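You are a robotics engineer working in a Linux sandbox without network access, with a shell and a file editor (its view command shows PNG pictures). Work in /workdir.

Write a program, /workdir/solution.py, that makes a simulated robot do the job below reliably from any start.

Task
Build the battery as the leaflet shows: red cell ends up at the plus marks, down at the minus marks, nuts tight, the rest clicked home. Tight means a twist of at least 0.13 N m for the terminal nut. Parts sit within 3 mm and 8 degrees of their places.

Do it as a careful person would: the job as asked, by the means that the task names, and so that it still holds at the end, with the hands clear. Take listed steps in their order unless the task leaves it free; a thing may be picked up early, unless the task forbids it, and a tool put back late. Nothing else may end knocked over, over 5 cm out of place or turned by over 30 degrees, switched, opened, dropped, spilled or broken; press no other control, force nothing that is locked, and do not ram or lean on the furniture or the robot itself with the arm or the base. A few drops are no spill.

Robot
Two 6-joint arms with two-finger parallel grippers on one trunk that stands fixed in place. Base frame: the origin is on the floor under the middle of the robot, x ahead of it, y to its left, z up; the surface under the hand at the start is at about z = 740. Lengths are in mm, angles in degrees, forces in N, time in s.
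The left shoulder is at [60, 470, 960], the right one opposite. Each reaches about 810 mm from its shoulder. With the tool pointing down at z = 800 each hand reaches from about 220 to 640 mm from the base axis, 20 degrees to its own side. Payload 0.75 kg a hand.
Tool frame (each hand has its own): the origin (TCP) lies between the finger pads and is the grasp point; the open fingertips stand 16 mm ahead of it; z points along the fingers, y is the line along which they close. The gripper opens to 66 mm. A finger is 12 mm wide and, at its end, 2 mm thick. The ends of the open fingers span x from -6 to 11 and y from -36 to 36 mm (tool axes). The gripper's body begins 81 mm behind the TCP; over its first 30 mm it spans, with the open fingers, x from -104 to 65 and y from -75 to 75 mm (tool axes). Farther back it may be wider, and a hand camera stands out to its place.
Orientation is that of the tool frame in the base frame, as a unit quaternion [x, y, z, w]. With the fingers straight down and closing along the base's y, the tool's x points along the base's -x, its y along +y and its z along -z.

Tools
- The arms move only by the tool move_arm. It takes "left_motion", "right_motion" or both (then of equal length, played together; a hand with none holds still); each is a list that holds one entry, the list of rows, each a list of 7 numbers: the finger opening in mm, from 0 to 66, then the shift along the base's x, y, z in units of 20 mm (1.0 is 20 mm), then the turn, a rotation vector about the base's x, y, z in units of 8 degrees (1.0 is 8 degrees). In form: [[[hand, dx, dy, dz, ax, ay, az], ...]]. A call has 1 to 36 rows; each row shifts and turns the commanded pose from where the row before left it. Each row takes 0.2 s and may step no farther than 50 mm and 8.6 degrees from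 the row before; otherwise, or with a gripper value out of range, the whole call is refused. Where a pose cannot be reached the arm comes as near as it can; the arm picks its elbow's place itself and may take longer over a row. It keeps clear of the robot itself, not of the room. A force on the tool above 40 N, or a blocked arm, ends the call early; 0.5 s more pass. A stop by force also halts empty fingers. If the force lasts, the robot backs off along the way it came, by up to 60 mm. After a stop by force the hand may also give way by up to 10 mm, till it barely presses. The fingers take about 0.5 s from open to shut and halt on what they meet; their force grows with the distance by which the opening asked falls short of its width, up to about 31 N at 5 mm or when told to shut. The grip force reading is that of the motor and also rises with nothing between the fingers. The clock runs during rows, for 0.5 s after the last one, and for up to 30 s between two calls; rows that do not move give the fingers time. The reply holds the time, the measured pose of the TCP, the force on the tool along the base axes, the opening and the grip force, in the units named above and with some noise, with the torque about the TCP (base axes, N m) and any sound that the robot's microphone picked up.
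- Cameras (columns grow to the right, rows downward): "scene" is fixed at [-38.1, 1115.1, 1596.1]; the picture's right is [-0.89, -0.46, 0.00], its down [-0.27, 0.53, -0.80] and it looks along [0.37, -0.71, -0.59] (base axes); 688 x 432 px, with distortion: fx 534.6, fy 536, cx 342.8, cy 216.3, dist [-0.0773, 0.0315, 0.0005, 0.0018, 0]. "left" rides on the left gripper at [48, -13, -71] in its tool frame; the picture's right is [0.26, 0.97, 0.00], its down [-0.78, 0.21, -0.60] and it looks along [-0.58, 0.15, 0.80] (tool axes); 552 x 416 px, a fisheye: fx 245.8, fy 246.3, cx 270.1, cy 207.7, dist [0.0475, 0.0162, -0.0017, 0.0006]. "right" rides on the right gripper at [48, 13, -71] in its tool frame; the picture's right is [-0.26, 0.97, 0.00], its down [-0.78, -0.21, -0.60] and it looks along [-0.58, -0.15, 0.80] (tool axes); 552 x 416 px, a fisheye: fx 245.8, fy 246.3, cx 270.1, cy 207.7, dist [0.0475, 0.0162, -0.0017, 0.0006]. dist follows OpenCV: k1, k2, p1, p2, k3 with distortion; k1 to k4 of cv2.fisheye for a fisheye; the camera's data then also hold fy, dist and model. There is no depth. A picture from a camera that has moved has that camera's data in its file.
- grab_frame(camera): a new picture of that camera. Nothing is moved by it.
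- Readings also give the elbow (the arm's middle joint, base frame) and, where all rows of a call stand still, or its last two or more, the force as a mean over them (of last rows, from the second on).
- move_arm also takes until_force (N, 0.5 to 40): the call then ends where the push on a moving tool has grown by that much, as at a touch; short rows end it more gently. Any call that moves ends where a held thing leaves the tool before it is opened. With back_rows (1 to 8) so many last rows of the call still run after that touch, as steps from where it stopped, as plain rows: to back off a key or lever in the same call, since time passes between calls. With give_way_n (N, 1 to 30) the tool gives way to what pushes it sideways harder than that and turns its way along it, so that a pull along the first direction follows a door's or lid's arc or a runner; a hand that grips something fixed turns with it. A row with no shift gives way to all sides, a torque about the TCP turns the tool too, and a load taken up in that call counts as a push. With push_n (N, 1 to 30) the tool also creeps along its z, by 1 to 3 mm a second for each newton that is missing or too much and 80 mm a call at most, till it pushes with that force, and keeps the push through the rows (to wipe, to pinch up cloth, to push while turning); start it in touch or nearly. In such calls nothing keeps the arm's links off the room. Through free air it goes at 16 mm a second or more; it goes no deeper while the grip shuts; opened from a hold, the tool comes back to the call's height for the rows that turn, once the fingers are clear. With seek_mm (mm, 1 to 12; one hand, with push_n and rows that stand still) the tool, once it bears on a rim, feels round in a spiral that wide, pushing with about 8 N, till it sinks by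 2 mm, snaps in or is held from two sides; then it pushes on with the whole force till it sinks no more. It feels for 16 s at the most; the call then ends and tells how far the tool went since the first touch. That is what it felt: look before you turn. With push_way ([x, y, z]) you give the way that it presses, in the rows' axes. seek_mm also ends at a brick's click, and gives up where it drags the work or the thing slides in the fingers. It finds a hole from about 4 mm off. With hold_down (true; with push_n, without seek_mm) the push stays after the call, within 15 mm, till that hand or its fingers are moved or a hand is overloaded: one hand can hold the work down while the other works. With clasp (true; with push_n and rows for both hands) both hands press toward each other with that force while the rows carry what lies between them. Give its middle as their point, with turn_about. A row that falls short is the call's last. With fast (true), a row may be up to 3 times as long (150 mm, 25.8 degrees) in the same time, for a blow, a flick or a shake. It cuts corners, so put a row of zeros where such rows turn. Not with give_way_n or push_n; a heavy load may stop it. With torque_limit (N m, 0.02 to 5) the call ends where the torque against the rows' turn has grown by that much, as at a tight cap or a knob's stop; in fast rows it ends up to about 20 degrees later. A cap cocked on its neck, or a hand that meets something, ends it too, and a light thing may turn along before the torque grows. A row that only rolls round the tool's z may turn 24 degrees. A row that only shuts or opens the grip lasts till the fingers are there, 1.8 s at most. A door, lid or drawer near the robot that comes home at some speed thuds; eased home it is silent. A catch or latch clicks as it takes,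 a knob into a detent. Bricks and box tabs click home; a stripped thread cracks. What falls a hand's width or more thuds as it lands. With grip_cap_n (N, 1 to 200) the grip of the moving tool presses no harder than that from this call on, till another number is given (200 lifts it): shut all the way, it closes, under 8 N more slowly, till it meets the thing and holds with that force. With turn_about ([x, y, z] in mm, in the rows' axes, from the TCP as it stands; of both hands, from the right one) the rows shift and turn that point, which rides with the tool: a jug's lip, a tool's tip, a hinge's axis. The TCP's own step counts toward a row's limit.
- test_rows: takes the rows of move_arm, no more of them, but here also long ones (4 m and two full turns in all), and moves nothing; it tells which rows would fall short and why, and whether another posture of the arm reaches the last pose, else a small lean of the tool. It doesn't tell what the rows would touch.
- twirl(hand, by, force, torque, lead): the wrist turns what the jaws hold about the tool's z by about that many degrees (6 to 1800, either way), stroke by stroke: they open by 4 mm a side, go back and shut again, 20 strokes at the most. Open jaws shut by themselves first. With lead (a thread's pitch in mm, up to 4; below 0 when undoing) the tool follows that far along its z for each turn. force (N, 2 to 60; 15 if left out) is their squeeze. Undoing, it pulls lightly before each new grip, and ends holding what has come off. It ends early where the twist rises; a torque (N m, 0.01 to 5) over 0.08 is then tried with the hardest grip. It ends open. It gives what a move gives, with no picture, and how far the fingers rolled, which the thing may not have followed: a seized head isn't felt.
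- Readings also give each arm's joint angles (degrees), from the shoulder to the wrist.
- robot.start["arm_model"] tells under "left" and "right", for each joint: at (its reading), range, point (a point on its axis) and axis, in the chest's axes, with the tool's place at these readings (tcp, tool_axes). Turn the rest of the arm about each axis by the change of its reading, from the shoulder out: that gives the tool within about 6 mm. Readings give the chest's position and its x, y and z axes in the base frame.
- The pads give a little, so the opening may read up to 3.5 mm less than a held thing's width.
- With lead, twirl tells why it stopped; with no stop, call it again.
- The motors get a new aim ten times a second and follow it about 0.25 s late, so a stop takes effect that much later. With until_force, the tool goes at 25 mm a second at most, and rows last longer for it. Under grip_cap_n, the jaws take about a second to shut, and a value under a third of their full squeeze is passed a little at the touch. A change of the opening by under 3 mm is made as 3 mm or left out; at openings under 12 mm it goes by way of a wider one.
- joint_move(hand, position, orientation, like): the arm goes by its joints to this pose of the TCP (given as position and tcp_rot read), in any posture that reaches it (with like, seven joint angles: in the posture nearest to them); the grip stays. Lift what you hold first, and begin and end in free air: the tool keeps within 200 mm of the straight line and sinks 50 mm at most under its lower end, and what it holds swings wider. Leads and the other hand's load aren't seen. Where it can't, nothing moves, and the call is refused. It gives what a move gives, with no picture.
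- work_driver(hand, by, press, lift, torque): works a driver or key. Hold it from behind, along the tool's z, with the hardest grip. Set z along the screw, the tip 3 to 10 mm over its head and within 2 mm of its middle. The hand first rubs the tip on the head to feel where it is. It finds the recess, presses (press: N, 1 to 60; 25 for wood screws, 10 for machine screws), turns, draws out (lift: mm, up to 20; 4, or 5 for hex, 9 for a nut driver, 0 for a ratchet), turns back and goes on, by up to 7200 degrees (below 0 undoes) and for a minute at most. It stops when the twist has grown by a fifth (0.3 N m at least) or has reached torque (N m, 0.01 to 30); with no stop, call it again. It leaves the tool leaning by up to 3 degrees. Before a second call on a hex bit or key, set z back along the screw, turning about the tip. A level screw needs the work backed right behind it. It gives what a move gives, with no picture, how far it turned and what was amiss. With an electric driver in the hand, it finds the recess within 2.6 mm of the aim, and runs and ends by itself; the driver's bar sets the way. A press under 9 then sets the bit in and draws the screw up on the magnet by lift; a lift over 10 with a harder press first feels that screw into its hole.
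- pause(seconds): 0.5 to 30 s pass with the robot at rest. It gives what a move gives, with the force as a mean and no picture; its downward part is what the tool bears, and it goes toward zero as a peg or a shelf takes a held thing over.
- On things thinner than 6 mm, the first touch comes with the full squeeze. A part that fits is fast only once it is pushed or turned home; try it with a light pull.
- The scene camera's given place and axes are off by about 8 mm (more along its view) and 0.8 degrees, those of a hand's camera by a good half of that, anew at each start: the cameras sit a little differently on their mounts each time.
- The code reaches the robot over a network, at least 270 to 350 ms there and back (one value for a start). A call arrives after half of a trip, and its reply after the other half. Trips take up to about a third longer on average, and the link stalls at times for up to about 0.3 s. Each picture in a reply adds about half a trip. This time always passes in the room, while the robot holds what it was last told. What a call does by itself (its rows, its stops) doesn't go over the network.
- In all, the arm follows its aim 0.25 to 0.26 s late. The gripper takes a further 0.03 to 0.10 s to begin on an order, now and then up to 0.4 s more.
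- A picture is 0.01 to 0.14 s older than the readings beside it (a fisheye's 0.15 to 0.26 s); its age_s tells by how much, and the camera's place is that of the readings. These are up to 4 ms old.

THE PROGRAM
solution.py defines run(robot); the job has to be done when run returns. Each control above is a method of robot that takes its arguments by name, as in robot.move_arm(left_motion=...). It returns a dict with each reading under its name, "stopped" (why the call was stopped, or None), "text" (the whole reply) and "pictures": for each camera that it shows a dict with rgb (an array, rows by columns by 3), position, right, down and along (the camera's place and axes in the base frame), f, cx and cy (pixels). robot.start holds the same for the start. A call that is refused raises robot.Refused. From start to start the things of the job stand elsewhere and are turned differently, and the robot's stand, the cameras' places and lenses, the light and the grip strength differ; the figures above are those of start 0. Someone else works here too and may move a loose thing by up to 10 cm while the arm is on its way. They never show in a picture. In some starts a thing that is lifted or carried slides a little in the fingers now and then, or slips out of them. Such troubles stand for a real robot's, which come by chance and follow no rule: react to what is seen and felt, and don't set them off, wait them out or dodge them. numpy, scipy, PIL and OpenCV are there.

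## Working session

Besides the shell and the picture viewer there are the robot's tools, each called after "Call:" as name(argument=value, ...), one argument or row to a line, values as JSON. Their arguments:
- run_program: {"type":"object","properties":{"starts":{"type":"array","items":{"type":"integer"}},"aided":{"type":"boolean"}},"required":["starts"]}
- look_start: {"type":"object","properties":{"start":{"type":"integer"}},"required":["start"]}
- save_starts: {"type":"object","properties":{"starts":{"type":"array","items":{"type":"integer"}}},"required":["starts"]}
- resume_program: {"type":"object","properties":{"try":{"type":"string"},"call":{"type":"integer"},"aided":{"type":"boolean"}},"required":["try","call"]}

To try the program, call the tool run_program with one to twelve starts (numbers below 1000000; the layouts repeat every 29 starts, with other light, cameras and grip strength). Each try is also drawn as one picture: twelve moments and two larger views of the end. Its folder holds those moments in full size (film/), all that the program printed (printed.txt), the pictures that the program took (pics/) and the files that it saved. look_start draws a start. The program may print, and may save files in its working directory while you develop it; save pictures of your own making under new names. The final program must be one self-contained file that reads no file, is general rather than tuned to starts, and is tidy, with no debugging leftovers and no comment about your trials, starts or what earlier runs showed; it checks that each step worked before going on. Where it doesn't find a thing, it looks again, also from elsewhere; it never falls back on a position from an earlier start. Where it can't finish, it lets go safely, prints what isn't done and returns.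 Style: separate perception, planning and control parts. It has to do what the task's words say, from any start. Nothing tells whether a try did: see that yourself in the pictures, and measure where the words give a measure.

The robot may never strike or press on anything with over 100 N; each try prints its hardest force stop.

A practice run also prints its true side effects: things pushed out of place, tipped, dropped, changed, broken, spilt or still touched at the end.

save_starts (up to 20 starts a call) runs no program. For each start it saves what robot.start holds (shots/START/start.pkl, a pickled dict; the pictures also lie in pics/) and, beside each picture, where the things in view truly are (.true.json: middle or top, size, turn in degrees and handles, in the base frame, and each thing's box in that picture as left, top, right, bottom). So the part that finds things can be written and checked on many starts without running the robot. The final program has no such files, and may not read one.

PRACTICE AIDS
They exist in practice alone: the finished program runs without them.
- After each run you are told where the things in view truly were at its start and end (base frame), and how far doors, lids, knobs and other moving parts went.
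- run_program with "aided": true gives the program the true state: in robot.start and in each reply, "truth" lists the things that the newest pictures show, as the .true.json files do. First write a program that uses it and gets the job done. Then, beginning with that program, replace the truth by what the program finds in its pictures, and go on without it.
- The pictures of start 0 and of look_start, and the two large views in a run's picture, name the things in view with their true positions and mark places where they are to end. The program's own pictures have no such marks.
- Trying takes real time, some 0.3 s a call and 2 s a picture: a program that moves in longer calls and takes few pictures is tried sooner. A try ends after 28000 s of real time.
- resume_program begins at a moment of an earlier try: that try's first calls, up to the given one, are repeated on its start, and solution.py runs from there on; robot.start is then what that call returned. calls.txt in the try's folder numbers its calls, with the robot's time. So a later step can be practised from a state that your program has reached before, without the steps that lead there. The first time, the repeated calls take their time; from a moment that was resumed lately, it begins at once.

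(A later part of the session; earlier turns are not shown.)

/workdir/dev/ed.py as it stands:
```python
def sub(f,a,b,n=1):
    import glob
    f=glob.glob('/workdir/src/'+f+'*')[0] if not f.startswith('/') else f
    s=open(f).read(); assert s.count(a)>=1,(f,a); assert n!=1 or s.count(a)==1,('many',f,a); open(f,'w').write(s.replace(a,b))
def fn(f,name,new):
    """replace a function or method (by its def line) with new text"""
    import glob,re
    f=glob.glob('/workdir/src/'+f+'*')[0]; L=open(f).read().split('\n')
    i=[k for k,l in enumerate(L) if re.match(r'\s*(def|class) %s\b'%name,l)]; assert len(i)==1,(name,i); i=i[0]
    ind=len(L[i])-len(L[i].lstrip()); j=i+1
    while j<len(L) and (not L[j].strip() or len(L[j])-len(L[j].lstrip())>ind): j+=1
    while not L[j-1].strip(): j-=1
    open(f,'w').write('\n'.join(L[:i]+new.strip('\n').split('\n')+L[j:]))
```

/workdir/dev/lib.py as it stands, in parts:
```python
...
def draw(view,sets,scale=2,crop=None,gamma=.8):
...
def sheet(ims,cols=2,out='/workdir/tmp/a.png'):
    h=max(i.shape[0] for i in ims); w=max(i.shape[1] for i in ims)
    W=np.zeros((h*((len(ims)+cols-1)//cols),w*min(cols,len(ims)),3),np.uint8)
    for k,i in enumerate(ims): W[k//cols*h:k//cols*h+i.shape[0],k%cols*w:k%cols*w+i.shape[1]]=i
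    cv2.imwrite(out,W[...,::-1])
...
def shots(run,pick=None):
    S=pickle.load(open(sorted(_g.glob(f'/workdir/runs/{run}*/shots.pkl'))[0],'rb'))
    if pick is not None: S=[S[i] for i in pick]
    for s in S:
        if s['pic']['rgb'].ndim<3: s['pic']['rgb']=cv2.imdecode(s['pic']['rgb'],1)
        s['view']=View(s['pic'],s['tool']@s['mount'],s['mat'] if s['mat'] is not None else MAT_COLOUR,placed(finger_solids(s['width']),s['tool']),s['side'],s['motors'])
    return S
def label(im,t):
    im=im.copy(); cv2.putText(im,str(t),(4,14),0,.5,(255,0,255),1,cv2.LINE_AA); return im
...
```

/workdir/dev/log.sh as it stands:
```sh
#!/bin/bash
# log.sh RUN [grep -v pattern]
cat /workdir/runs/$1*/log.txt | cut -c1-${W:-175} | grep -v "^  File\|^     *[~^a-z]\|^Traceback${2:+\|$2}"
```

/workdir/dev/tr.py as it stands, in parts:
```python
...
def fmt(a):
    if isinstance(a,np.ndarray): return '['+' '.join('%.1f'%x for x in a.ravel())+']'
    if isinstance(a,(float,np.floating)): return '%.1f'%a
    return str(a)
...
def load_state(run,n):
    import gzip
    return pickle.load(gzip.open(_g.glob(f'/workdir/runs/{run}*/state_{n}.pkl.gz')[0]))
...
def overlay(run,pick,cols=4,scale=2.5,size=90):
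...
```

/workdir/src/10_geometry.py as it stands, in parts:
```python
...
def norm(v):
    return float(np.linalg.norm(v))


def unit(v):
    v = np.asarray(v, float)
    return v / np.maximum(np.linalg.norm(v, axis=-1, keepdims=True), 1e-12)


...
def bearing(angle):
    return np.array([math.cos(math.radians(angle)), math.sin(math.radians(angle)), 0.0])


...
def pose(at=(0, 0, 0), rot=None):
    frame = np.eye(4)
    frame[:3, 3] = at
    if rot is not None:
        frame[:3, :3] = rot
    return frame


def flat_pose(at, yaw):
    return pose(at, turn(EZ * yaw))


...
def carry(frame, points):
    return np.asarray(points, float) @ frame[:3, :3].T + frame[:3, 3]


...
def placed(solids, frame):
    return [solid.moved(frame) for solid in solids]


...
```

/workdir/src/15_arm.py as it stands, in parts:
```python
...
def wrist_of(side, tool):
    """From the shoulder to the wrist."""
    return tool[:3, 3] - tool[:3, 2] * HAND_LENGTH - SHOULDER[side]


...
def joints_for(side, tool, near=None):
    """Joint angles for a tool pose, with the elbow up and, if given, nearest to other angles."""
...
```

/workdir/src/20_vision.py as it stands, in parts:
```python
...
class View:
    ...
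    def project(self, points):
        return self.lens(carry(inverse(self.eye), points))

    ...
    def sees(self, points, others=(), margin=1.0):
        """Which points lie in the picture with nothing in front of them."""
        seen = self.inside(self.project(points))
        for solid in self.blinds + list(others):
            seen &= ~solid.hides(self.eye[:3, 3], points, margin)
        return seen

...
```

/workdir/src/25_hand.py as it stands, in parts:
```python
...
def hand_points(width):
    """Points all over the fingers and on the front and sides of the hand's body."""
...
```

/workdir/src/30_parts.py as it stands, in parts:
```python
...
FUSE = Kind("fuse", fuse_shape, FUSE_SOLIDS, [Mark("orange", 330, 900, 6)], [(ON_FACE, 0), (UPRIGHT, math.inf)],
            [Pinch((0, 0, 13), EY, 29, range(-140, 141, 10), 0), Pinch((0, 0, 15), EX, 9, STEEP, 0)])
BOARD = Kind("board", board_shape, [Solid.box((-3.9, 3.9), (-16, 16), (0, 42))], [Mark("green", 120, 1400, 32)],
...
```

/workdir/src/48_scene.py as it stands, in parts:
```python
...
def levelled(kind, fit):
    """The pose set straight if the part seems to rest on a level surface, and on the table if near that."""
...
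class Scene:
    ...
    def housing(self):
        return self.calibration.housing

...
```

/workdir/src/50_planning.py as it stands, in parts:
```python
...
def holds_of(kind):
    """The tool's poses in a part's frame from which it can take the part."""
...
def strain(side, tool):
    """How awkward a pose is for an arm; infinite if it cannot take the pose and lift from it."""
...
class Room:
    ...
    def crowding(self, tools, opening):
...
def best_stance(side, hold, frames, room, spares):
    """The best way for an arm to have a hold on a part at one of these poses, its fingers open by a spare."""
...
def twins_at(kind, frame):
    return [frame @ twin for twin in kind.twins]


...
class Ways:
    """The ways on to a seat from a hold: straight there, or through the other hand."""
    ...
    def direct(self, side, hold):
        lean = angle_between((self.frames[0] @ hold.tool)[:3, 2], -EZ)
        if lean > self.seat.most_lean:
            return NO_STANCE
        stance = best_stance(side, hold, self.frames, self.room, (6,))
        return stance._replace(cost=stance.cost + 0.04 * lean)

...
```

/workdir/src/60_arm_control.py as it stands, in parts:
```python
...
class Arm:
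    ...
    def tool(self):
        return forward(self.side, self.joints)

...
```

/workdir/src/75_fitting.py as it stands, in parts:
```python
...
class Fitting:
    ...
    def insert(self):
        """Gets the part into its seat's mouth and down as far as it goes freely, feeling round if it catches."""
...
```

```bash
cd /workdir; W=170 dev/log.sh 032 "aim hous"
```

```text
  #838 look fuse s0 sup 0.94 101 [347.4 -275.3 742.5] err [-4.6 -0.3 -1.5] tilt 90/90 yaw -62.6 
  #840 again fuse s1 sup 0.92 97 [345.9 -274.9 742.7] err [-6.1 0.1 -1.3] tilt 88/90 yaw -17.0 
  #840 pick 11.8 right 43 [0.0 -0.0 -1.0]
  #842 hover fuse s2 sup 0.77 82 [346.4 -274.4 744.8] err [-5.6 0.6 0.8] tilt 89/90 yaw -19.9 
  #846 grip 27.9 29 [-0.0 -0.2 -0.5 0.1 0.0 0.1]
  #848 held fuse s3 sup 0.64 56 [344.9 -275.8 859.6] err [-6.1 0.2 0.6] tilt 91/90 yaw 8.3 [-0.5 -0.1 0.5 0.0 0.8 0.0]
  #848 ways inf inf 10.0
  #848 aside 4.5 [-0.0 1.0 -0.0 380.1 1.0 0.0 -0.0 -11.7 -0.0 -0.0 -1.0 756.8 0.0 0.0 0.0 1.0]
  #850 held fuse s4 sup 0.81 70 [381.0 -1.3 766.4] err [-4.0 1.7 1.4] tilt 91/89 yaw 5.3 [-0.4 -0.1 0.2 -0.2 1.3 -0.2]
  #857 look fuse s5 sup 1.00 106 [382.4 2.8 743.3] err [-3.6 1.8 -0.7] tilt 90/90 yaw 36.2 
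  #859 again fuse s6 sup 0.89 93 [383.7 2.1 743.2] err [-2.3 1.1 -0.8] tilt 90/90 yaw -59.0 
  #859 pick 11.8 right 43 [0.0 0.2 -1.0]
  #861 hover fuse s7 sup 0.92 91 [382.9 3.0 746.1] err [-3.1 2.0 2.1] tilt 89/90 yaw 34.2 
  #866 grip 27.9 29 [-1.4 -0.5 -0.7 0.1 -0.3 0.3]
  #868 held fuse s8 sup 0.92 66 [382.4 3.4 859.1] err [-4.6 1.4 0.1] tilt 89/90 yaw -70.3 [0.2 0.1 -0.6 0.3 -0.6 0.2]
  #868 ways inf inf 10.0
  #868 aside 3.1 [0.0 -1.0 -0.0 380.0 -1.0 -0.0 0.2 -6.7 -0.2 0.0 -1.0 758.8 0.0 0.0 0.0 1.0]
  #870 held fuse s9 sup 0.90 65 [380.2 1.9 766.0] err [-3.8 0.9 1.0] tilt 90/91 yaw -42.7 [0.1 0.1 -0.0 0.1 -0.0 0.0]
  #877 look fuse s10 sup 0.89 93 [381.4 1.2 743.6] err [-2.6 1.2 -0.4] tilt 89/90 yaw 43.8 
  #879 again fuse s11 sup 0.95 102 [380.9 1.1 742.2] err [-3.1 1.1 -1.8] tilt 89/90 yaw 46.0 
  #879 pick 12.5 right 43 [-0.0 0.2 -1.0]
  #881 hover fuse s12 sup 0.91 90 [380.9 1.5 745.3] err [-3.1 1.5 1.3] tilt 89/90 yaw 39.7 
  #885 grip 28.2 29 [0.9 -0.9 -0.9 -0.3 0.1 0.3]
  #887 held fuse s13 sup 0.93 65 [380.3 1.9 858.2] err [-3.7 1.9 0.2] tilt 89/90 yaw 38.2 [-0.6 0.1 -1.0 -0.2 -0.4 1.1]
  #887 ways inf inf 10.0
  #887 aside 3.7 [-0.0 -1.0 -0.0 380.1 -1.0 0.0 0.2 -9.4 -0.2 0.0 -1.0 757.9 0.0 0.0 0.0 1.0]
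  #889 held fuse s14 sup 0.93 64 [380.5 0.4 766.8] err [-4.5 2.4 0.8] tilt 90/91 yaw 70.1 [0.0 0.0 -0.0 0.0 0.0 0.2]
  #896 look fuse s15 sup 0.88 91 [381.9 -0.5 744.6] err [-3.1 0.5 0.6] tilt 89/90 yaw 23.7 
  #898 again fuse s16 sup 0.94 101 [381.6 -0.4 743.0] err [-3.4 0.6 -1.0] tilt 89/90 yaw 21.2 
  #898 pick 11.9 right 43 [0.0 0.2 -1.0]
  #900 hover fuse s17 sup 0.92 91 [381.3 -0.4 745.1] err [-3.7 0.6 1.1] tilt 89/90 yaw 31.0 
  #903 grip 27.9 29 [0.6 -1.4 -0.9 0.1 0.1 0.1]
  #905 held fuse s18 sup 0.93 65 [381.7 -1.5 856.5] err [-4.3 1.5 0.5] tilt 88/89 yaw 20.6 [-0.4 0.1 -0.8 0.1 -0.8 0.5]
  #905 ways inf inf 10.0
  #905 aside 3.5 [-0.0 -1.0 -0.0 380.0 -1.0 -0.0 0.2 -9.0 -0.2 0.0 -1.0 758.0 0.0 0.0 0.0 1.0]
  #908 held fuse s19 sup 0.93 65 [382.0 3.8 770.7] err [-3.0 1.8 0.7] tilt 91/91 yaw -30.6 [-0.1 0.0 0.0 0.0 0.3 0.1]
lib.Trouble: the fuse cannot be brought to its seat
calls 913 t 1975.9 real 82
```

```bash
cd /workdir; cat > tmp/w1.py <<'EOF'
import sys; sys.path.insert(0,'/workdir/dev')
from tr import *
job=load_state('031',836); job.scene.fitted.append(SEATS[13]); H=job.hands
seat=SEATS[14]; ways=Ways(seat,job.scene.housing,H.room())
S=shots('032',[1])[0]; F=S['fits'][0][2]; F=levelled(FUSE,Fit(F,0,1,1)); print(F)
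room=H.room(placed(FUSE.solids,F))
for h in holds_of(FUSE):
    z=h.tool[:3,2]; 
    out=[]
    for side in SIDES:
        out.append(ways.direct(side,h).cost)
    fr=ways.frames
    det=[(round(strain('right',f@h.tool),1), round(float(ways.room.crowding([f@h.tool],35)[0]),1)) for f in fr]
    pk=best_stance('right',h,twins_at(FUSE,F),room,(14,9)).cost
    print(h.width,fmt(z),fmt(h.tool[:3,0]),'seat',fmt(np.array(out)),det,'pick',fmt(pk))
EOF
python3 tmp/w1.py
```

```text
[[   0.      0.11    0.99  341.54]
 [  -0.      0.99   -0.11 -274.48]
 [  -1.     -0.      0.    742.7 ]
 [   0.      0.      0.      1.  ]]
29 [0.6 0.0 0.8] [0.8 0.0 -0.6] seat [inf inf] [(inf, inf), (inf, inf)] pick inf
29 [0.8 0.0 0.6] [0.6 0.0 -0.8] seat [inf inf] [(inf, inf), (inf, inf)] pick 5.6
29 [0.9 0.0 0.5] [0.5 0.0 -0.9] seat [inf inf] [(inf, inf), (inf, inf)] pick 4.9
29 [0.9 0.0 0.3] [0.3 0.0 -0.9] seat [inf inf] [(inf, inf), (inf, inf)] pick 3.8
29 [1.0 0.0 0.2] [0.2 0.0 -1.0] seat [inf inf] [(inf, inf), (inf, inf)] pick 2.8
29 [1.0 0.0 -0.0] [-0.0 0.0 -1.0] seat [inf inf] [(inf, inf), (inf, inf)] pick 1.8
29 [1.0 0.0 -0.2] [-0.2 0.0 -1.0] seat [inf inf] [(inf, inf), (inf, inf)] pick 2.1
29 [0.9 0.0 -0.3] [-0.3 0.0 -0.9] seat [inf inf] [(inf, inf), (inf, 2.4)] pick 2.5
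29 [0.9 0.0 -0.5] [-0.5 0.0 -0.9] seat [inf inf] [(inf, inf), (inf, 0.8)] pick 2.9
29 [0.8 0.0 -0.6] [-0.6 0.0 -0.8] seat [inf inf] [(inf, inf), (inf, 0.0)] pick 5.1
29 [0.6 0.0 -0.8] [-0.8 0.0 -0.6] seat [inf 5.3] [(np.float64(2.5), inf), (np.float64(2.1), 0.0)] pick inf
29 [0.5 0.0 -0.9] [-0.9 0.0 -0.5] seat [inf 3.7] [(np.float64(1.1), inf), (np.float64(1.3), 0.0)] pick inf
29 [0.3 0.0 -0.9] [-0.9 0.0 -0.3] seat [inf 1.9] [(np.float64(0.6), inf), (np.float64(0.3), 0.0)] pick inf
29 [0.2 0.0 -1.0] [-1.0 0.0 -0.2] seat [inf 2.4] [(np.float64(0.6), inf), (np.float64(0.1), 1.5)] pick inf
29 [0.0 0.0 -1.0] [-1.0 0.0 0.0] seat [4.0 2.2] [(np.float64(0.6), 1.6), (np.float64(0.1), inf)] pick inf
29 [-0.2 0.0 -1.0] [-1.0 0.0 0.2] seat [inf 1.4] [(np.float64(0.6), 0.0), (np.float64(0.1), inf)] pick inf
29 [-0.3 0.0 -0.9] [-0.9 0.0 0.3] seat [inf 2.4] [(np.float64(0.8), 0.0), (np.float64(0.1), inf)] pick inf
29 [-0.5 0.0 -0.9] [-0.9 0.0 0.5] seat [inf 3.9] [(np.float64(1.5), 0.0), (np.float64(0.8), inf)] pick inf
29 [-0.6 0.0 -0.8] [-0.8 0.0 0.6] seat [inf inf] [(inf, 0.0), (np.float64(2.2), inf)] pick inf
29 [-0.8 0.0 -0.6] [-0.6 0.0 0.8] seat [inf inf] [(inf, 0.8), (inf, inf)] pick 4.1
29 [-0.9 0.0 -0.5] [-0.5 0.0 0.9] seat [inf inf] [(inf, 1.6), (inf, inf)] pick 3.5
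29 [-0.9 0.0 -0.3] [-0.3 0.0 0.9] seat [inf inf] [(inf, inf), (inf, inf)] pick 3.0
29 [-1.0 0.0 -0.2] [-0.2 0.0 1.0] seat [inf inf] [(inf, inf), (inf, inf)] pick 2.6
29 [-1.0 0.0 -0.0] [-0.0 0.0 1.0] seat [inf inf] [(inf, inf), (inf, inf)] pick 2.2
29 [-1.0 0.0 0.2] [0.2 0.0 1.0] seat [inf inf] [(inf, inf), (inf, inf)] pick 3.1
29 [-0.9 0.0 0.3] [0.3 0.0 0.9] seat [inf inf] [(inf, inf), (inf, inf)] pick 3.8
29 [-0.9 0.0 0.5] [0.5 0.0 0.9] seat [inf inf] [(inf, inf), (inf, inf)] pick inf
29 [-0.8 0.0 0.6] [0.6 0.0 0.8] seat [inf inf] [(inf, inf), (inf, inf)] pick inf
29 [-0.6 0.0 0.8] [0.8 0.0 0.6] seat [inf inf] [(inf, inf), (inf, inf)] pick inf
9 [0.0 -0.9 -0.5] [-0.0 0.5 -0.9] seat [inf inf] [(np.float64(1.2), inf), (inf, inf)] pick inf
9 [0.0 -0.8 -0.6] [-0.0 0.6 -0.8] seat [inf inf] [(np.float64(0.6), inf), (inf, inf)] pick inf
9 [0.0 -0.6 -0.8] [-0.0 0.8 -0.6] seat [inf inf] [(np.float64(0.5), inf), (inf, inf)] pick inf
9 [0.0 -0.5 -0.9] [-0.0 0.9 -0.5] seat [inf inf] [(np.float64(0.5), inf), (inf, inf)] pick inf
9 [0.0 -0.3 -0.9] [-0.0 0.9 -0.3] seat [inf inf] [(np.float64(0.5), inf), (inf, inf)] pick inf
9 [0.0 -0.2 -1.0] [-0.0 1.0 -0.2] seat [inf inf] [(np.float64(0.5), inf), (np.float64(0.3), inf)] pick inf
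9 [0.0 0.0 -1.0] [-0.0 1.0 0.0] seat [inf inf] [(np.float64(0.5), inf), (np.float64(0.3), inf)] pick inf
9 [0.0 0.2 -1.0] [-0.0 1.0 0.2] seat [inf inf] [(np.float64(0.4), inf), (np.float64(0.2), inf)] pick inf
9 [0.0 0.3 -0.9] [-0.0 0.9 0.3] seat [inf inf] [(inf, inf), (np.float64(0.2), inf)] pick inf
9 [0.0 0.5 -0.9] [-0.0 0.9 0.5] seat [inf inf] [(inf, inf), (np.float64(0.2), inf)] pick inf
9 [0.0 0.6 -0.8] [-0.0 0.8 0.6] seat [inf inf] [(inf, inf), (np.float64(0.2), inf)] pick inf
9 [0.0 0.8 -0.6] [-0.0 0.6 0.8] seat [inf inf] [(inf, inf), (np.float64(0.2), inf)] pick inf
9 [0.0 0.9 -0.5] [-0.0 0.5 0.9] seat [inf inf] [(inf, inf), (np.float64(1.0), inf)] pick inf
```

```bash
cd /workdir/dev; python3 - <<'EOF'
from ed import *
sub('30','''[Pinch((0, 0, 13), EY, 29, range(-140, 141, 10), 0), Pinch((0, 0, 15), EX, 9, STEEP, 0)])''','''[Pinch((0, 0, 13), EY, 29, [*range(-135, 136, 15), -50, -40, 40, 50], 0)])''')
EOF
cd ..; python3 tmp/w1.py | grep -v "seat .inf inf.*pick inf" | cut -c1-150
```

```text
[[   0.      0.11    0.99  341.54]
 [  -0.      0.99   -0.11 -274.48]
 [  -1.     -0.      0.    742.7 ]
 [   0.      0.      0.      1.  ]]
29 [0.7 0.0 0.7] [0.7 0.0 -0.7] seat [inf inf] [(inf, inf), (inf, inf)] pick 6.1
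29 [0.9 0.0 0.5] [0.5 0.0 -0.9] seat [inf inf] [(inf, inf), (inf, inf)] pick 4.9
29 [1.0 0.0 0.3] [0.3 0.0 -1.0] seat [inf inf] [(inf, inf), (inf, inf)] pick 3.4
29 [1.0 0.0 -0.0] [-0.0 0.0 -1.0] seat [inf inf] [(inf, inf), (inf, inf)] pick 1.8
29 [1.0 0.0 -0.3] [-0.3 0.0 -1.0] seat [inf inf] [(inf, inf), (inf, 2.4)] pick 2.3
29 [0.9 0.0 -0.5] [-0.5 0.0 -0.9] seat [inf inf] [(inf, inf), (inf, 0.8)] pick 2.9
29 [0.5 0.0 -0.9] [-0.9 0.0 -0.5] seat [inf 3.7] [(np.float64(1.1), inf), (np.float64(1.3), 0.0)] pick inf
29 [0.3 0.0 -1.0] [-1.0 0.0 -0.3] seat [inf 1.3] [(np.float64(0.6), inf), (np.float64(0.1), 0.0)] pick inf
29 [0.0 0.0 -1.0] [-1.0 0.0 0.0] seat [4.0 2.2] [(np.float64(0.6), 1.6), (np.float64(0.1), inf)] pick inf
29 [-0.3 0.0 -1.0] [-1.0 0.0 0.3] seat [inf 1.8] [(np.float64(0.6), 0.0), (np.float64(0.1), inf)] pick inf
29 [-0.5 0.0 -0.9] [-0.9 0.0 0.5] seat [inf 3.9] [(np.float64(1.5), 0.0), (np.float64(0.8), inf)] pick inf
29 [-0.7 0.0 -0.7] [-0.7 0.0 0.7] seat [inf inf] [(inf, 0.0), (inf, inf)] pick 6.0
29 [-0.9 0.0 -0.5] [-0.5 0.0 0.9] seat [inf inf] [(inf, 1.6), (inf, inf)] pick 3.5
29 [-1.0 0.0 -0.3] [-0.3 0.0 1.0] seat [inf inf] [(inf, inf), (inf, inf)] pick 2.8
29 [-1.0 0.0 -0.0] [-0.0 0.0 1.0] seat [inf inf] [(inf, inf), (inf, inf)] pick 2.2
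29 [-1.0 0.0 0.3] [0.3 0.0 1.0] seat [inf inf] [(inf, inf), (inf, inf)] pick 3.6
29 [0.8 0.0 -0.6] [-0.6 0.0 -0.8] seat [inf inf] [(inf, inf), (inf, 0.0)] pick 5.1
29 [0.6 0.0 -0.8] [-0.8 0.0 -0.6] seat [inf 5.3] [(np.float64(2.5), inf), (np.float64(2.1), 0.0)] pick inf
29 [-0.8 0.0 -0.6] [-0.6 0.0 0.8] seat [inf inf] [(inf, 0.8), (inf, inf)] pick 4.1
```

```bash
cd /workdir; cat > tmp/w2.py <<'EOF'
import sys; sys.path.insert(0,'/workdir/dev')
from tr import *
job=load_state('031',836); job.scene.fitted.append(SEATS[13]); H=job.hands
seat=SEATS[14]
h=[h for h in holds_of(FUSE) if norm(h.tool[:3,2]-[-.707,0,-.707])<.01][0]
t=job.scene.housing@seat.pose@h.tool; P=carry(t,hand_points(50)); print(joints_for('right',t), P[P[:,2]<852][:,0].min(), norm(wrist_of('right',t)))
print('strain map rows yaw, cols x at y=-30,0,30')
for yaw in range(-180,180,15):
    print('%5d'%yaw,' | '.join(' '.join('%4.1f'%strain('right',flat_pose((x,y,TABLE),yaw)@seat.pose@h.tool) for x in (270,290,310,330,350)) for y in (-40,0,40)))
EOF
python3 tmp/w2.py
```

```text
[ 51.58  23.65 128.43 113.39  26.57  37.44] 184.5423599921207 315.7863238255751
strain map rows yaw, cols x at y=-30,0,30
 -180  inf  inf  inf  inf  inf |  inf  inf  inf  inf  inf |  inf  inf  inf  inf  inf
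 -165  inf  inf  inf  inf  inf |  inf  inf  inf  inf  inf |  inf  inf  inf  inf  inf
 -150  inf  inf  inf  inf  inf |  inf  inf  inf  inf  inf |  inf  inf  inf  inf  inf
 -135  inf  inf  inf  inf  inf |  inf  inf  inf  inf  inf |  inf  inf  inf  inf  inf
 -120  inf  inf  inf  inf  3.5 |  inf  inf  inf  inf  inf |  inf  inf  inf  inf  inf
 -105  inf  inf  2.3  2.2  2.0 |  inf  inf  2.7  2.5  2.3 |  inf  inf  3.0  2.8  2.6
  -90  1.2  1.0  0.9  0.8  0.7 |  1.5  1.3  1.0  0.8  0.7 |  1.7  1.4  1.2  1.0  0.7
  -75  0.6  0.5  0.5  0.4  0.4 |  0.6  0.5  0.5  0.4  0.4 |  0.6  0.5  0.5  0.4  0.4
  -60  0.3  0.2  0.2  0.2  0.2 |  0.3  0.3  0.2  0.3  0.3 |  0.3  0.3  0.3  0.3  0.3
  -45  0.2  0.2  0.2  0.2  0.2 |  0.2  0.2  0.2  0.3  0.3 |  0.3  0.3  0.3  0.9  1.6
  -30  0.2  0.2  0.2  0.7  1.5 |  0.2  0.5  1.2  2.0  inf |  1.2  1.9  inf  inf  inf
  -15  0.6  1.4  2.1  inf  inf |  2.1  inf  inf  inf  inf |  inf  inf  inf  inf  inf
    0  inf  inf  inf  inf  inf |  inf  inf  inf  inf  inf |  inf  inf  inf  inf  inf
   15  inf  inf  inf  inf  inf |  inf  inf  inf  inf  inf |  inf  inf  inf  inf  inf
   30  inf  inf  inf  inf  inf |  inf  inf  inf  inf  inf |  inf  inf  inf  inf  inf
   45  inf  inf  inf  inf  inf |  inf  inf  inf  inf  inf |  inf  inf  inf  inf  inf
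   60  inf  inf  inf  inf  inf |  inf  inf  inf  inf  inf |  inf  inf  inf  inf  inf
   75  inf  inf  inf  inf  inf |  inf  inf  inf  inf  inf |  inf  inf  inf  inf  inf
   90  inf  inf  inf  inf  inf |  inf  inf  inf  inf  inf |  inf  inf  inf  inf  inf
  105  inf  inf  inf  inf  inf |  inf  inf  inf  inf  inf |  inf  inf  inf  inf  inf
  120  inf  inf  inf  inf  inf |  inf  inf  inf  inf  inf |  inf  inf  inf  inf  inf
  135  inf  inf  inf  inf  inf |  inf  inf  inf  inf  inf |  inf  inf  inf  inf  inf
  150  inf  inf  inf  inf  inf |  inf  inf  inf  inf  inf |  inf  inf  inf  inf  inf
  165  inf  inf  inf  inf  inf |  inf  inf  inf  inf  inf |  inf  inf  inf  inf  inf
```

```bash
cd /workdir; sed -i 's/^    job.scene.fitted.append(SEATS\[13\])/    job.scene.fitted.append(SEATS[13]); lib.TRUNK_FRONT=178/' solution.py; cat solution.py | head -8
```

```text
import sys; sys.path.insert(0,'/workdir/dev')
from tr import *
def run(robot):
  job=begin(robot,'031',836); H=job.hands
  try:
    job.scene.fitted.append(SEATS[13]); lib.TRUNK_FRONT=178
    for i in (14,15,16):
        seat=SEATS[i]; st=job.bring(seat); checkpoint('held'); f=Fitting(H,seat,st); f.approach(); f.insert(); checkpoint('in')
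```

Call:
resume_program(
  try="031_start25",
  call=836,
  aided=true,
)

```text
start 25: the program ran to its end; ended at 2040 s after 128 calls; force stops 0; side effects: none; picture: runs/033_start25/film.png
truly, at the start (base frame, mm): battery housing middle [383.0, 101.0, 786.0], turned 170.0 degrees; battery cell middle [476.0, 463.0, 775.0], turned -38.0 degrees; battery cell middle [366.0, 320.0, 775.0], turned -148.0 degrees; battery cell middle [444.0, 300.0, 779.0], turned -90.0 degrees; battery cell middle [602.0, 119.0, 775.0], turned 85.0 degrees; battery cell middle [496.0, 400.0, 779.0], turned -90.0 degrees; battery cell middle [496.0, 350.0, 779.0], turned -90.0 degrees; battery cell middle [496.0, 300.0, 779.0], turned -90.0 degrees; battery cell middle [572.0, 75.0, 775.0], turned 132.0 degrees; cell spacer middle [592.0, 414.0, 746.0], turned 31.0 degrees; copper contact disc middle [498.0, -9.0, 746.0], turned -165.0 degrees; copper contact disc middle [421.0, -377.0, 746.0], turned 65.0 degrees; terminal nut middle [398.0, -69.0, 747.0], turned -89.0 degrees; terminal nut middle [423.0, -129.0, 761.0], turned 166.0 degrees; battery cover middle [329.0, -69.0, 755.0], turned -71.0 degrees; balance board middle [500.0, -257.0, 762.0], turned -90.0 degrees
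truly, at the end (base frame, mm): battery housing middle [269.0, -33.0, 786.0], turned -93.0 degrees; battery cell middle [286.0, 40.0, 779.0], turned 6.0 degrees; battery cell middle [281.0, -39.0, 779.0], turned -142.0 degrees; battery cell middle [256.0, -37.0, 779.0], turned 142.0 degrees; battery cell middle [261.0, 42.0, 779.0], turned 165.0 degrees; cell spacer middle [272.0, 2.0, 810.0], turned -93.0 degrees; battery cover middle [272.0, 2.0, 827.0], turned -93.0 degrees; balance board middle [266.0, -91.0, 787.0], turned -93.0 degrees; blade fuse middle [268.0, -70.0, 789.0], turned -93.0 degrees; socket cap middle [265.0, -112.0, 792.0], turned 87.0 degrees; fittings holder middle [472.0, -189.0, 750.0], turned -91.0 degrees; cell holder middle [469.0, 325.0, 749.0], turned -90.0 degrees; spacer rest middle [590.0, 305.0, 746.0], turned -90.0 degrees
```

```bash
cd /workdir; W=170 dev/log.sh 033 "aim hous"
```

```text
  #838 look fuse s0 sup 0.94 101 [347.2 -275.5 742.9] err [-4.8 -0.5 -1.1] tilt 90/90 yaw -75.8 
  #840 again fuse s1 sup 0.93 99 [345.7 -274.5 742.6] err [-6.3 0.5 -1.4] tilt 88/90 yaw -18.8 
  #840 pick 10.3 right 43 [-0.6 0.1 -0.8]
  #843 hover fuse s2 sup 0.88 70 [345.9 -274.4 745.1] err [-6.1 0.6 1.1] tilt 89/90 yaw -6.8 
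  #846 grip 27.9 29 [-0.0 0.7 -1.3 -0.1 0.0 0.1]
  #848 held fuse s3 sup 0.95 40 [345.7 -275.6 860.9] err [-7.3 0.4 -0.1] tilt 89/90 yaw 23.4 [-0.2 0.0 0.0 0.1 -1.3 -0.1]
  #848 ways 6.0 inf 10.0
== checkpoint 848 held t=1848 real 18
  #851 held fuse s4 sup 0.93 38 [264.0 -69.1 871.3] err [-5.0 1.9 -0.7] tilt 0/1 yaw -0.5 [0.1 0.0 0.4 0.0 -0.7 -0.2]
  #851 housing right 0.99 178 [-1.0 -2.2 0.5 -1.0 -0.2 0.4] H [264.9 -31.1 -92.7] off [-0.6 -0.6 0.4 1.8 1.4 -1.0]
  #853 held fuse s5 sup 0.83 34 [263.6 -66.1 812.8] err [-4.4 1.9 -0.2] tilt 1/1 yaw -0.4 [-0.0 -0.0 0.1 0.0 -0.2 -0.0]
  #853 place [-2.3 0.3 23.3]
  #856 held fuse s6 sup 0.73 30 [263.1 -68.2 805.0] err [-4.9 1.8 0.0] tilt 1/2 yaw -0.2 [-0.1 0.0 0.3 -0.1 0.1 0.3]
  #856 place [-0.1 -0.4 15.7]
  #857 lower 8.7 [-0.9 0.1 9.6] F [-0.6 -0.6 5.6]
  #858 lower 2.6 [-0.9 0.8 5.7] F [-0.6 -4.4 9.3]
  #859 lower -1.3 [-1.8 0.9 4.6] F [-2.6 -7.2 11.8]
  #860 lower 1.6 [-1.8 0.9 4.1] F [-0.8 -2.8 11.4]
  #861 lower 1.1 [-1.7 0.8 3.8] F [-3.1 -2.3 13.8]
== checkpoint 861 in t=1873 real 46
  #862 bear 5 [-1.8 1.0 3.8] [-1.6 -1.0 11.1] 0
  #863 held fuse s7 sup 0.67 29 [264.3 -67.0 793.4] err [-4.7 2.0 0.4] tilt 1/3 yaw 0.2 [-0.3 -0.0 0.3 0.1 0.8 -0.1]
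  #863 place [-0.8 0.5 4.0]
  #864 bear 10 [-0.9 0.3 3.7] [-2.4 -1.9 16.3] 0
  #865 held fuse s8 sup 0.65 28 [264.2 -66.8 793.2] err [-4.8 2.2 0.2] tilt 2/3 yaw 0.2 [-0.1 0.0 0.1 -0.0 0.2 -0.0]
  #865 place [-0.7 0.4 3.9]
   #866 move_arm 1879.7 None ['heard: snap']
  #866 bear 15 [0.3 0.4 0.5] [-0.3 4.1 15.2] 1
  #867 held fuse s9 sup 0.51 21 [264.1 -67.4 789.8] err [-4.9 1.6 0.8] tilt 2/3 yaw 0.2 [0.2 -0.0 -0.0 0.0 -0.6 0.1]
  #867 place [-0.3 0.3 0.4]
   truth battery housing [270.0, -33.0, 786.0] -93.0 0 [740.0, 832.0]
   truth blade fuse [268.0, -70.0, 789.0] -92.0 1 [772.0, 807.0]
   truth socket cap [558.0, -136.0, 748.0] 65.0 0 [740.0, 756.0]
== checkpoint 872 done t=1886 real 65
  #874 look board s11 sup 0.94 50 [495.5 -257.2 760.7] err [-4.5 -0.2 -1.3] tilt 0/0 yaw -0.2 
  #876 again board s12 sup 0.85 46 [494.1 -256.9 760.9] err [-5.9 0.1 -1.1] tilt 0/0 yaw -0.2 
  #876 pick 1.0 right 21.8 [0.0 0.0 -1.0]
  #878 hover board s13 sup 0.98 52 [496.2 -256.9 762.3] err [-3.8 0.1 0.3] tilt 1/0 yaw -0.2 
  #882 grip 6.9 7.8 [0.6 0.7 1.6 -0.4 0.1 -0.1]
  #884 held board s14 sup 0.33 13 [493.9 -255.5 874.4] err [-5.1 0.5 -0.6] tilt 1/1 yaw 0.1 [0.1 0.4 -0.2 0.3 -0.3 -0.0]
  #884 load not seen
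== checkpoint 884 held t=1915 real 81
  #886 held board s15 sup 0.46 18 [262.5 -88.9 877.3] err [-4.5 1.1 -1.7] tilt 0/1 yaw 0.5 [0.1 0.4 -0.2 0.2 -0.4 0.0]
  #886 housing right 0.80 255 [1.3 -1.1 0.6 -0.9 -0.6 -0.1] H [264.7 -31.9 -92.9] off [-0.6 -0.6 0.4 1.7 1.4 -1.0]
  #888 held board s16 sup 0.45 17 [261.8 -87.8 817.7] err [-3.2 1.2 -1.3] tilt 0/1 yaw 0.3 [-0.0 0.1 0.2 -0.0 -0.1 0.1]
  #888 place [-2.0 -0.6 29.5]
  #892 held board s17 sup 0.45 17 [263.3 -90.1 807.9] err [-3.7 -0.1 -2.1] tilt 1/1 yaw -0.2 [-0.0 0.2 0.2 0.1 -0.1 0.1]
  #892 place [-0.5 1.0 20.9]
  #896 held board s18 sup 0.45 17 [262.3 -88.8 808.8] err [-3.7 1.2 -1.2] tilt 1/1 yaw 0.0 [-0.1 0.3 0.3 0.1 -0.0 0.1]
  #896 place [-1.3 0.2 20.9]
  #900 lower 13.2 [-1.6 1.0 16.3] F [1.1 0.9 2.6]
  #901 lower 9.3 [-1.4 0.8 14.8] F [1.4 0.5 10.3]
  #902 lower 7.8 [-1.4 1.0 14.7] F [0.7 -0.3 11.4]
  #903 lower 11.7 [-1.4 1.0 14.7] F [-0.9 -3.3 7.6]
  #904 lower 11.7 [-0.1 1.3 10.2] F [-0.9 -1.6 1.7]
  #905 lower 3.2 [-0.5 1.1 4.1] F [1.8 0.8 1.2]
  #906 lower -1.5 [-0.8 0.9 0.7] F [1.0 -0.5 3.0]
== checkpoint 906 in t=1948 real 111
  #907 bear 5 [-0.2 1.2 -1.2] [0.4 -0.8 1.6] 1
  #908 held board s19 sup 0.42 16 [262.9 -90.1 786.7] err [-3.1 0.9 -1.3] tilt 0/0 yaw 0.2 [0.0 0.2 0.3 0.1 -0.3 0.2]
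  #908 place [0.3 1.0 -1.1]
  #909 bear 10 [0.2 1.0 -1.4] [1.3 0.0 8.1] 1
  #910 held board s20 sup 0.50 19 [262.9 -90.0 786.4] err [-3.1 1.0 -1.6] tilt 0/0 yaw 0.2 [0.0 0.2 0.3 0.1 -0.3 0.1]
  #910 place [0.2 0.8 -0.9]
  #911 bear 15 [-0.0 0.8 -1.0] [0.8 1.0 13.9] 1
  #912 held board s21 sup 0.39 15 [263.0 -89.8 786.2] err [-3.0 1.2 -1.8] tilt 0/0 yaw 0.2 [0.0 -0.2 -0.1 -0.1 -0.0 0.0]
  #912 place [0.0 0.9 -1.0]
  #913 bear 20 [0.0 0.8 -1.1] [-0.2 -0.8 16.7] 1
  #914 held board s22 sup 0.42 16 [262.7 -89.8 786.3] err [-3.3 1.2 -1.7] tilt 0/0 yaw 0.5 [0.0 0.1 0.0 0.1 0.0 0.1]
  #914 place [0.1 0.8 -1.0]
   #915 move_arm 1960.5 None ['heard: snap']
  #915 bear 25 [0.1 1.4 -2.0] [1.6 0.9 21.3] 2
  #916 held board s23 sup 0.45 17 [263.5 -89.8 785.1] err [-3.5 1.2 -1.9] tilt 0/0 yaw 0.2 [0.0 -0.3 -0.2 -0.3 -0.1 -0.1]
  #916 place [0.1 1.3 -2.0]
   truth battery housing [269.0, -33.0, 786.0] -93.0 0 [740.0, 832.0]
   truth balance board [266.0, -91.0, 787.0] -93.0 0 [766.0, 808.0]
   truth blade fuse [268.0, -70.0, 789.0] -93.0 1 [772.0, 807.0]
   truth socket cap [558.0, -136.0, 748.0] 65.0 0 [740.0, 756.0]
== checkpoint 921 done t=1967 real 141
  #923 look cap s25 sup 1.00 54 [553.1 -135.0 752.4] err [-4.9 1.0 4.4] tilt 0/0 yaw -0.1 
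  #925 again cap s26 sup 0.93 51 [555.2 -135.7 750.9] err [-2.8 0.3 2.9] tilt 1/0 yaw -0.1 
  #925 pick 3.0 right 38.6 [0.1 0.2 -1.0]
  #927 hover cap s27 sup 1.00 57 [553.6 -136.9 752.1] err [-4.4 -0.9 4.1] tilt 1/0 yaw -0.2 
  #932 grip 24.9 24.6 [-0.7 -0.4 -0.3 0.1 -0.3 -0.2]
  #934 held cap s28 sup 0.93 42 [554.2 -138.2 860.7] err [-5.8 -1.2 1.7] tilt 1/0 yaw 0.1 [0.4 -0.1 -0.5 -0.1 -0.8 0.1]
== checkpoint 934 held t=1997 real 156
  #937 held cap s29 sup 0.96 45 [201.7 -109.2 865.0] err [-4.3 -0.2 1.0] tilt 0/1 yaw 0.1 [-0.0 -0.0 0.1 -0.0 -0.2 0.0]
  #937 housing right 0.85 206 [0.6 1.2 0.7 0.1 -0.2 -0.6] H [265.6 -32.3 -93.3] off [-0.6 -0.6 0.4 1.7 1.4 -1.0]
  #939 held cap s30 sup 0.98 48 [260.1 -110.4 813.7] err [-4.9 0.6 1.7] tilt 1/1 yaw 0.8 [-0.2 0.1 0.1 -0.0 -0.2 0.0]
  #939 place [-1.3 -0.7 20.3]
  #943 held cap s31 sup 1.00 49 [261.2 -112.6 807.0] err [-4.8 -0.6 2.0] tilt 0/1 yaw 0.2 [-0.1 0.1 0.4 0.1 -0.5 -0.2]
  #943 place [0.1 0.1 13.9]
  #944 lower 6.9 [0.1 -0.7 7.3] F [-3.3 -3.9 0.0]
  #945 lower 0.3 [-0.7 -0.8 2.1] F [-0.2 -0.7 5.0]
  #946 lower -1.5 [-0.7 -0.5 1.9] F [-1.3 -0.5 7.5]
   #947 move_arm 2018.2 None ['heard: snap']
  #947 lower -1.1 [-0.2 -0.2 0.9] F [-1.2 0.7 13.5]
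== checkpoint 947 in t=2018 real 176
  #948 bear 5 [-0.2 -0.2 0.9] [0.5 2.6 9.2] 3
  #949 held cap s32 sup 1.00 50 [260.8 -112.5 794.3] err [-4.2 -0.5 2.3] tilt 1/2 yaw 0.2 [-0.2 0.1 0.3 -0.2 -0.5 -0.0]
  #949 place [0.6 -0.5 1.5]
  #950 bear 10 [0.6 -0.6 1.5] [0.1 0.3 9.9] 3
  #951 held cap s33 sup 1.00 50 [260.7 -112.6 794.4] err [-4.3 -0.6 2.4] tilt 1/2 yaw 0.1 [-0.1 0.0 0.1 -0.1 -0.3 -0.1]
  #951 place [0.7 -0.7 1.7]
  #952 bear 15 [0.8 -0.8 1.6] [1.7 2.2 15.4] 3
  #953 held cap s34 sup 1.00 50 [260.6 -112.7 794.5] err [-4.4 -0.7 2.5] tilt 1/2 yaw 0.0 [-0.0 0.0 0.1 -0.1 -0.4 -0.1]
  #953 place [0.9 -0.6 1.9]
  #954 bear 20 [0.9 -0.7 1.9] [-0.4 0.9 17.6] 3
  #955 held cap s35 sup 1.00 50 [260.5 -112.8 794.5] err [-4.5 -0.8 2.5] tilt 1/2 yaw -0.1 [-0.0 -0.0 0.1 -0.1 -0.2 -0.0]
  #955 place [0.9 -0.6 2.0]
  #956 bear 25 [1.1 -0.8 1.9] [1.5 2.5 23.6] 3
  #957 held cap s36 sup 1.00 50 [260.4 -112.9 794.4] err [-4.6 -0.9 2.4] tilt 1/2 yaw -0.1 [0.0 0.0 -0.0 -0.0 -0.1 -0.0]
  #957 place [0.9 -0.6 2.0]
  #958 bear 30 [1.2 -0.9 1.7] [1.7 3.2 24.4] 3
  #959 held cap s37 sup 1.00 50 [260.1 -113.0 794.5] err [-4.9 -1.0 2.5] tilt 2/0 yaw 0.1 [0.3 -0.1 0.3 -0.2 -0.6 0.2]
  #959 place [1.1 -0.6 2.1]
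   truth battery housing [269.0, -33.0, 786.0] -93.0 0 [740.0, 832.0]
   truth balance board [266.0, -91.0, 787.0] -93.0 0 [766.0, 808.0]
   truth blade fuse [268.0, -70.0, 789.0] -93.0 1 [772.0, 806.0]
   truth socket cap [265.0, -112.0, 792.0] 87.0 0 [784.0, 800.0]
== checkpoint 964 done t=2039 real 213
calls 964 t 2039.1 real 213
```

```bash
cd /workdir
cat > tmp/v1.py <<'EOF'
import sys; sys.path.insert(0,'/workdir/dev')
from tr import *
S=shots('033',[38]);
for t in S[0]['truth']:
    if any(n in t['name'] for n in ('fuse','cap','board')): print(t)
overlay('033',[6,9,13,14,17,25,28,32],4,2.0,80)
EOF
python3 tmp/v1.py; ls runs/033_start25/film
```

```text
{'name': 'balance board', 'centre': [266.0, -91.0, 787.0], 'size': [8.0, 32.0, 42.0], 'yaw': -93.0, 'tilt': 0, 'foot_top_z': [766.0, 808.0]}
{'name': 'blade fuse', 'centre': [268.0, -70.0, 789.0], 'size': [9.0, 29.0, 34.0], 'yaw': -93.0, 'tilt': 1, 'foot_top_z': [772.0, 806.0]}
{'name': 'socket cap', 'centre': [265.0, -112.0, 792.0], 'size': [15.0, 26.0, 16.0], 'yaw': 87.0, 'tilt': 0, 'foot_top_z': [784.0, 800.0]}
00_1816s.png
01_1816s.png
02_1817s.png
03_1817s.png
04_1887s.png
05_1887s.png
06_1968s.png
07_1968s.png
08_2040s.png
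09_2040s.png
10_2040s.png
11_2040s.png
```

View /workdir/tmp/a.png

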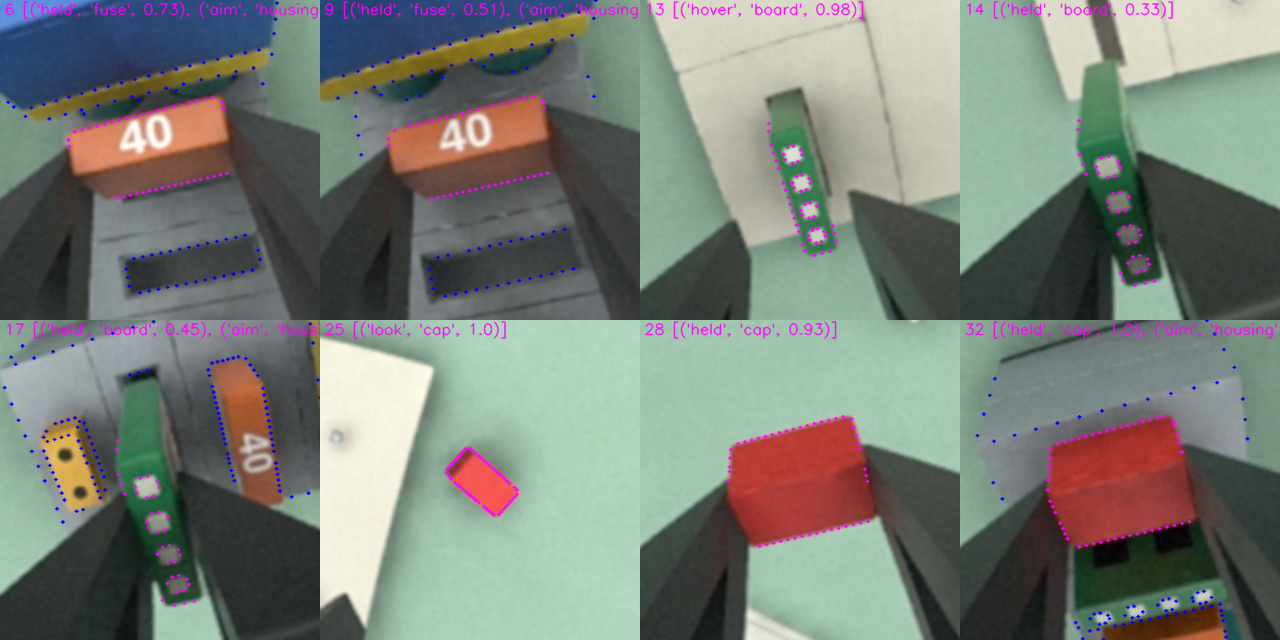

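```bash
cd /workdir; cat > tmp/v2.py <<'EOF'
import sys; sys.path.insert(0,'/workdir/dev')
from tr import *
ims=[]
for run in ('018','019','020','021','022','026','030','031','033'):
    try: S=shots(run)
    except Exception as e: continue
    for i,s in enumerate(S):
        T=[t for t in s['truth'] or [] if 'board' in t['name']]
        if not T: continue
        t=T[0]; v=s['view']; c=np.array(t['centre'])+[-4,0,5]; e=v.eye[:3,3]-c; side=unit(e)@bearing(t['yaw'])
        if abs(side)>0.4 and norm(e)<260 and v.sees(c[None])[0]:
            p=v.project(c); r=40*245/norm(e)
            im=draw(v,[],110/r,(p[0]-r,p[1]-r,p[0]+r,p[1]+r),.6)
            if im.size: ims.append((side,label(im,'%s/%d %.2f'%(run,i,side))))
ims.sort(key=lambda a:a[0]); print(len(ims)); ims=[i for _,i in ims[:6]+ims[-6:]]
sheet(ims,6)
EOF
python3 tmp/v2.py; ls pics | head; ls runs | head -20
```

```text
14
002_start1
004_start0
005_start0
006_start0
007_start15
007_start19
007_start48
007_start77
008_start19
009_start0
009_start19
010_start0
010_start11
010_start5
011_start5
012_start5
013_start5
014_start5
015_start24
016_start13
```

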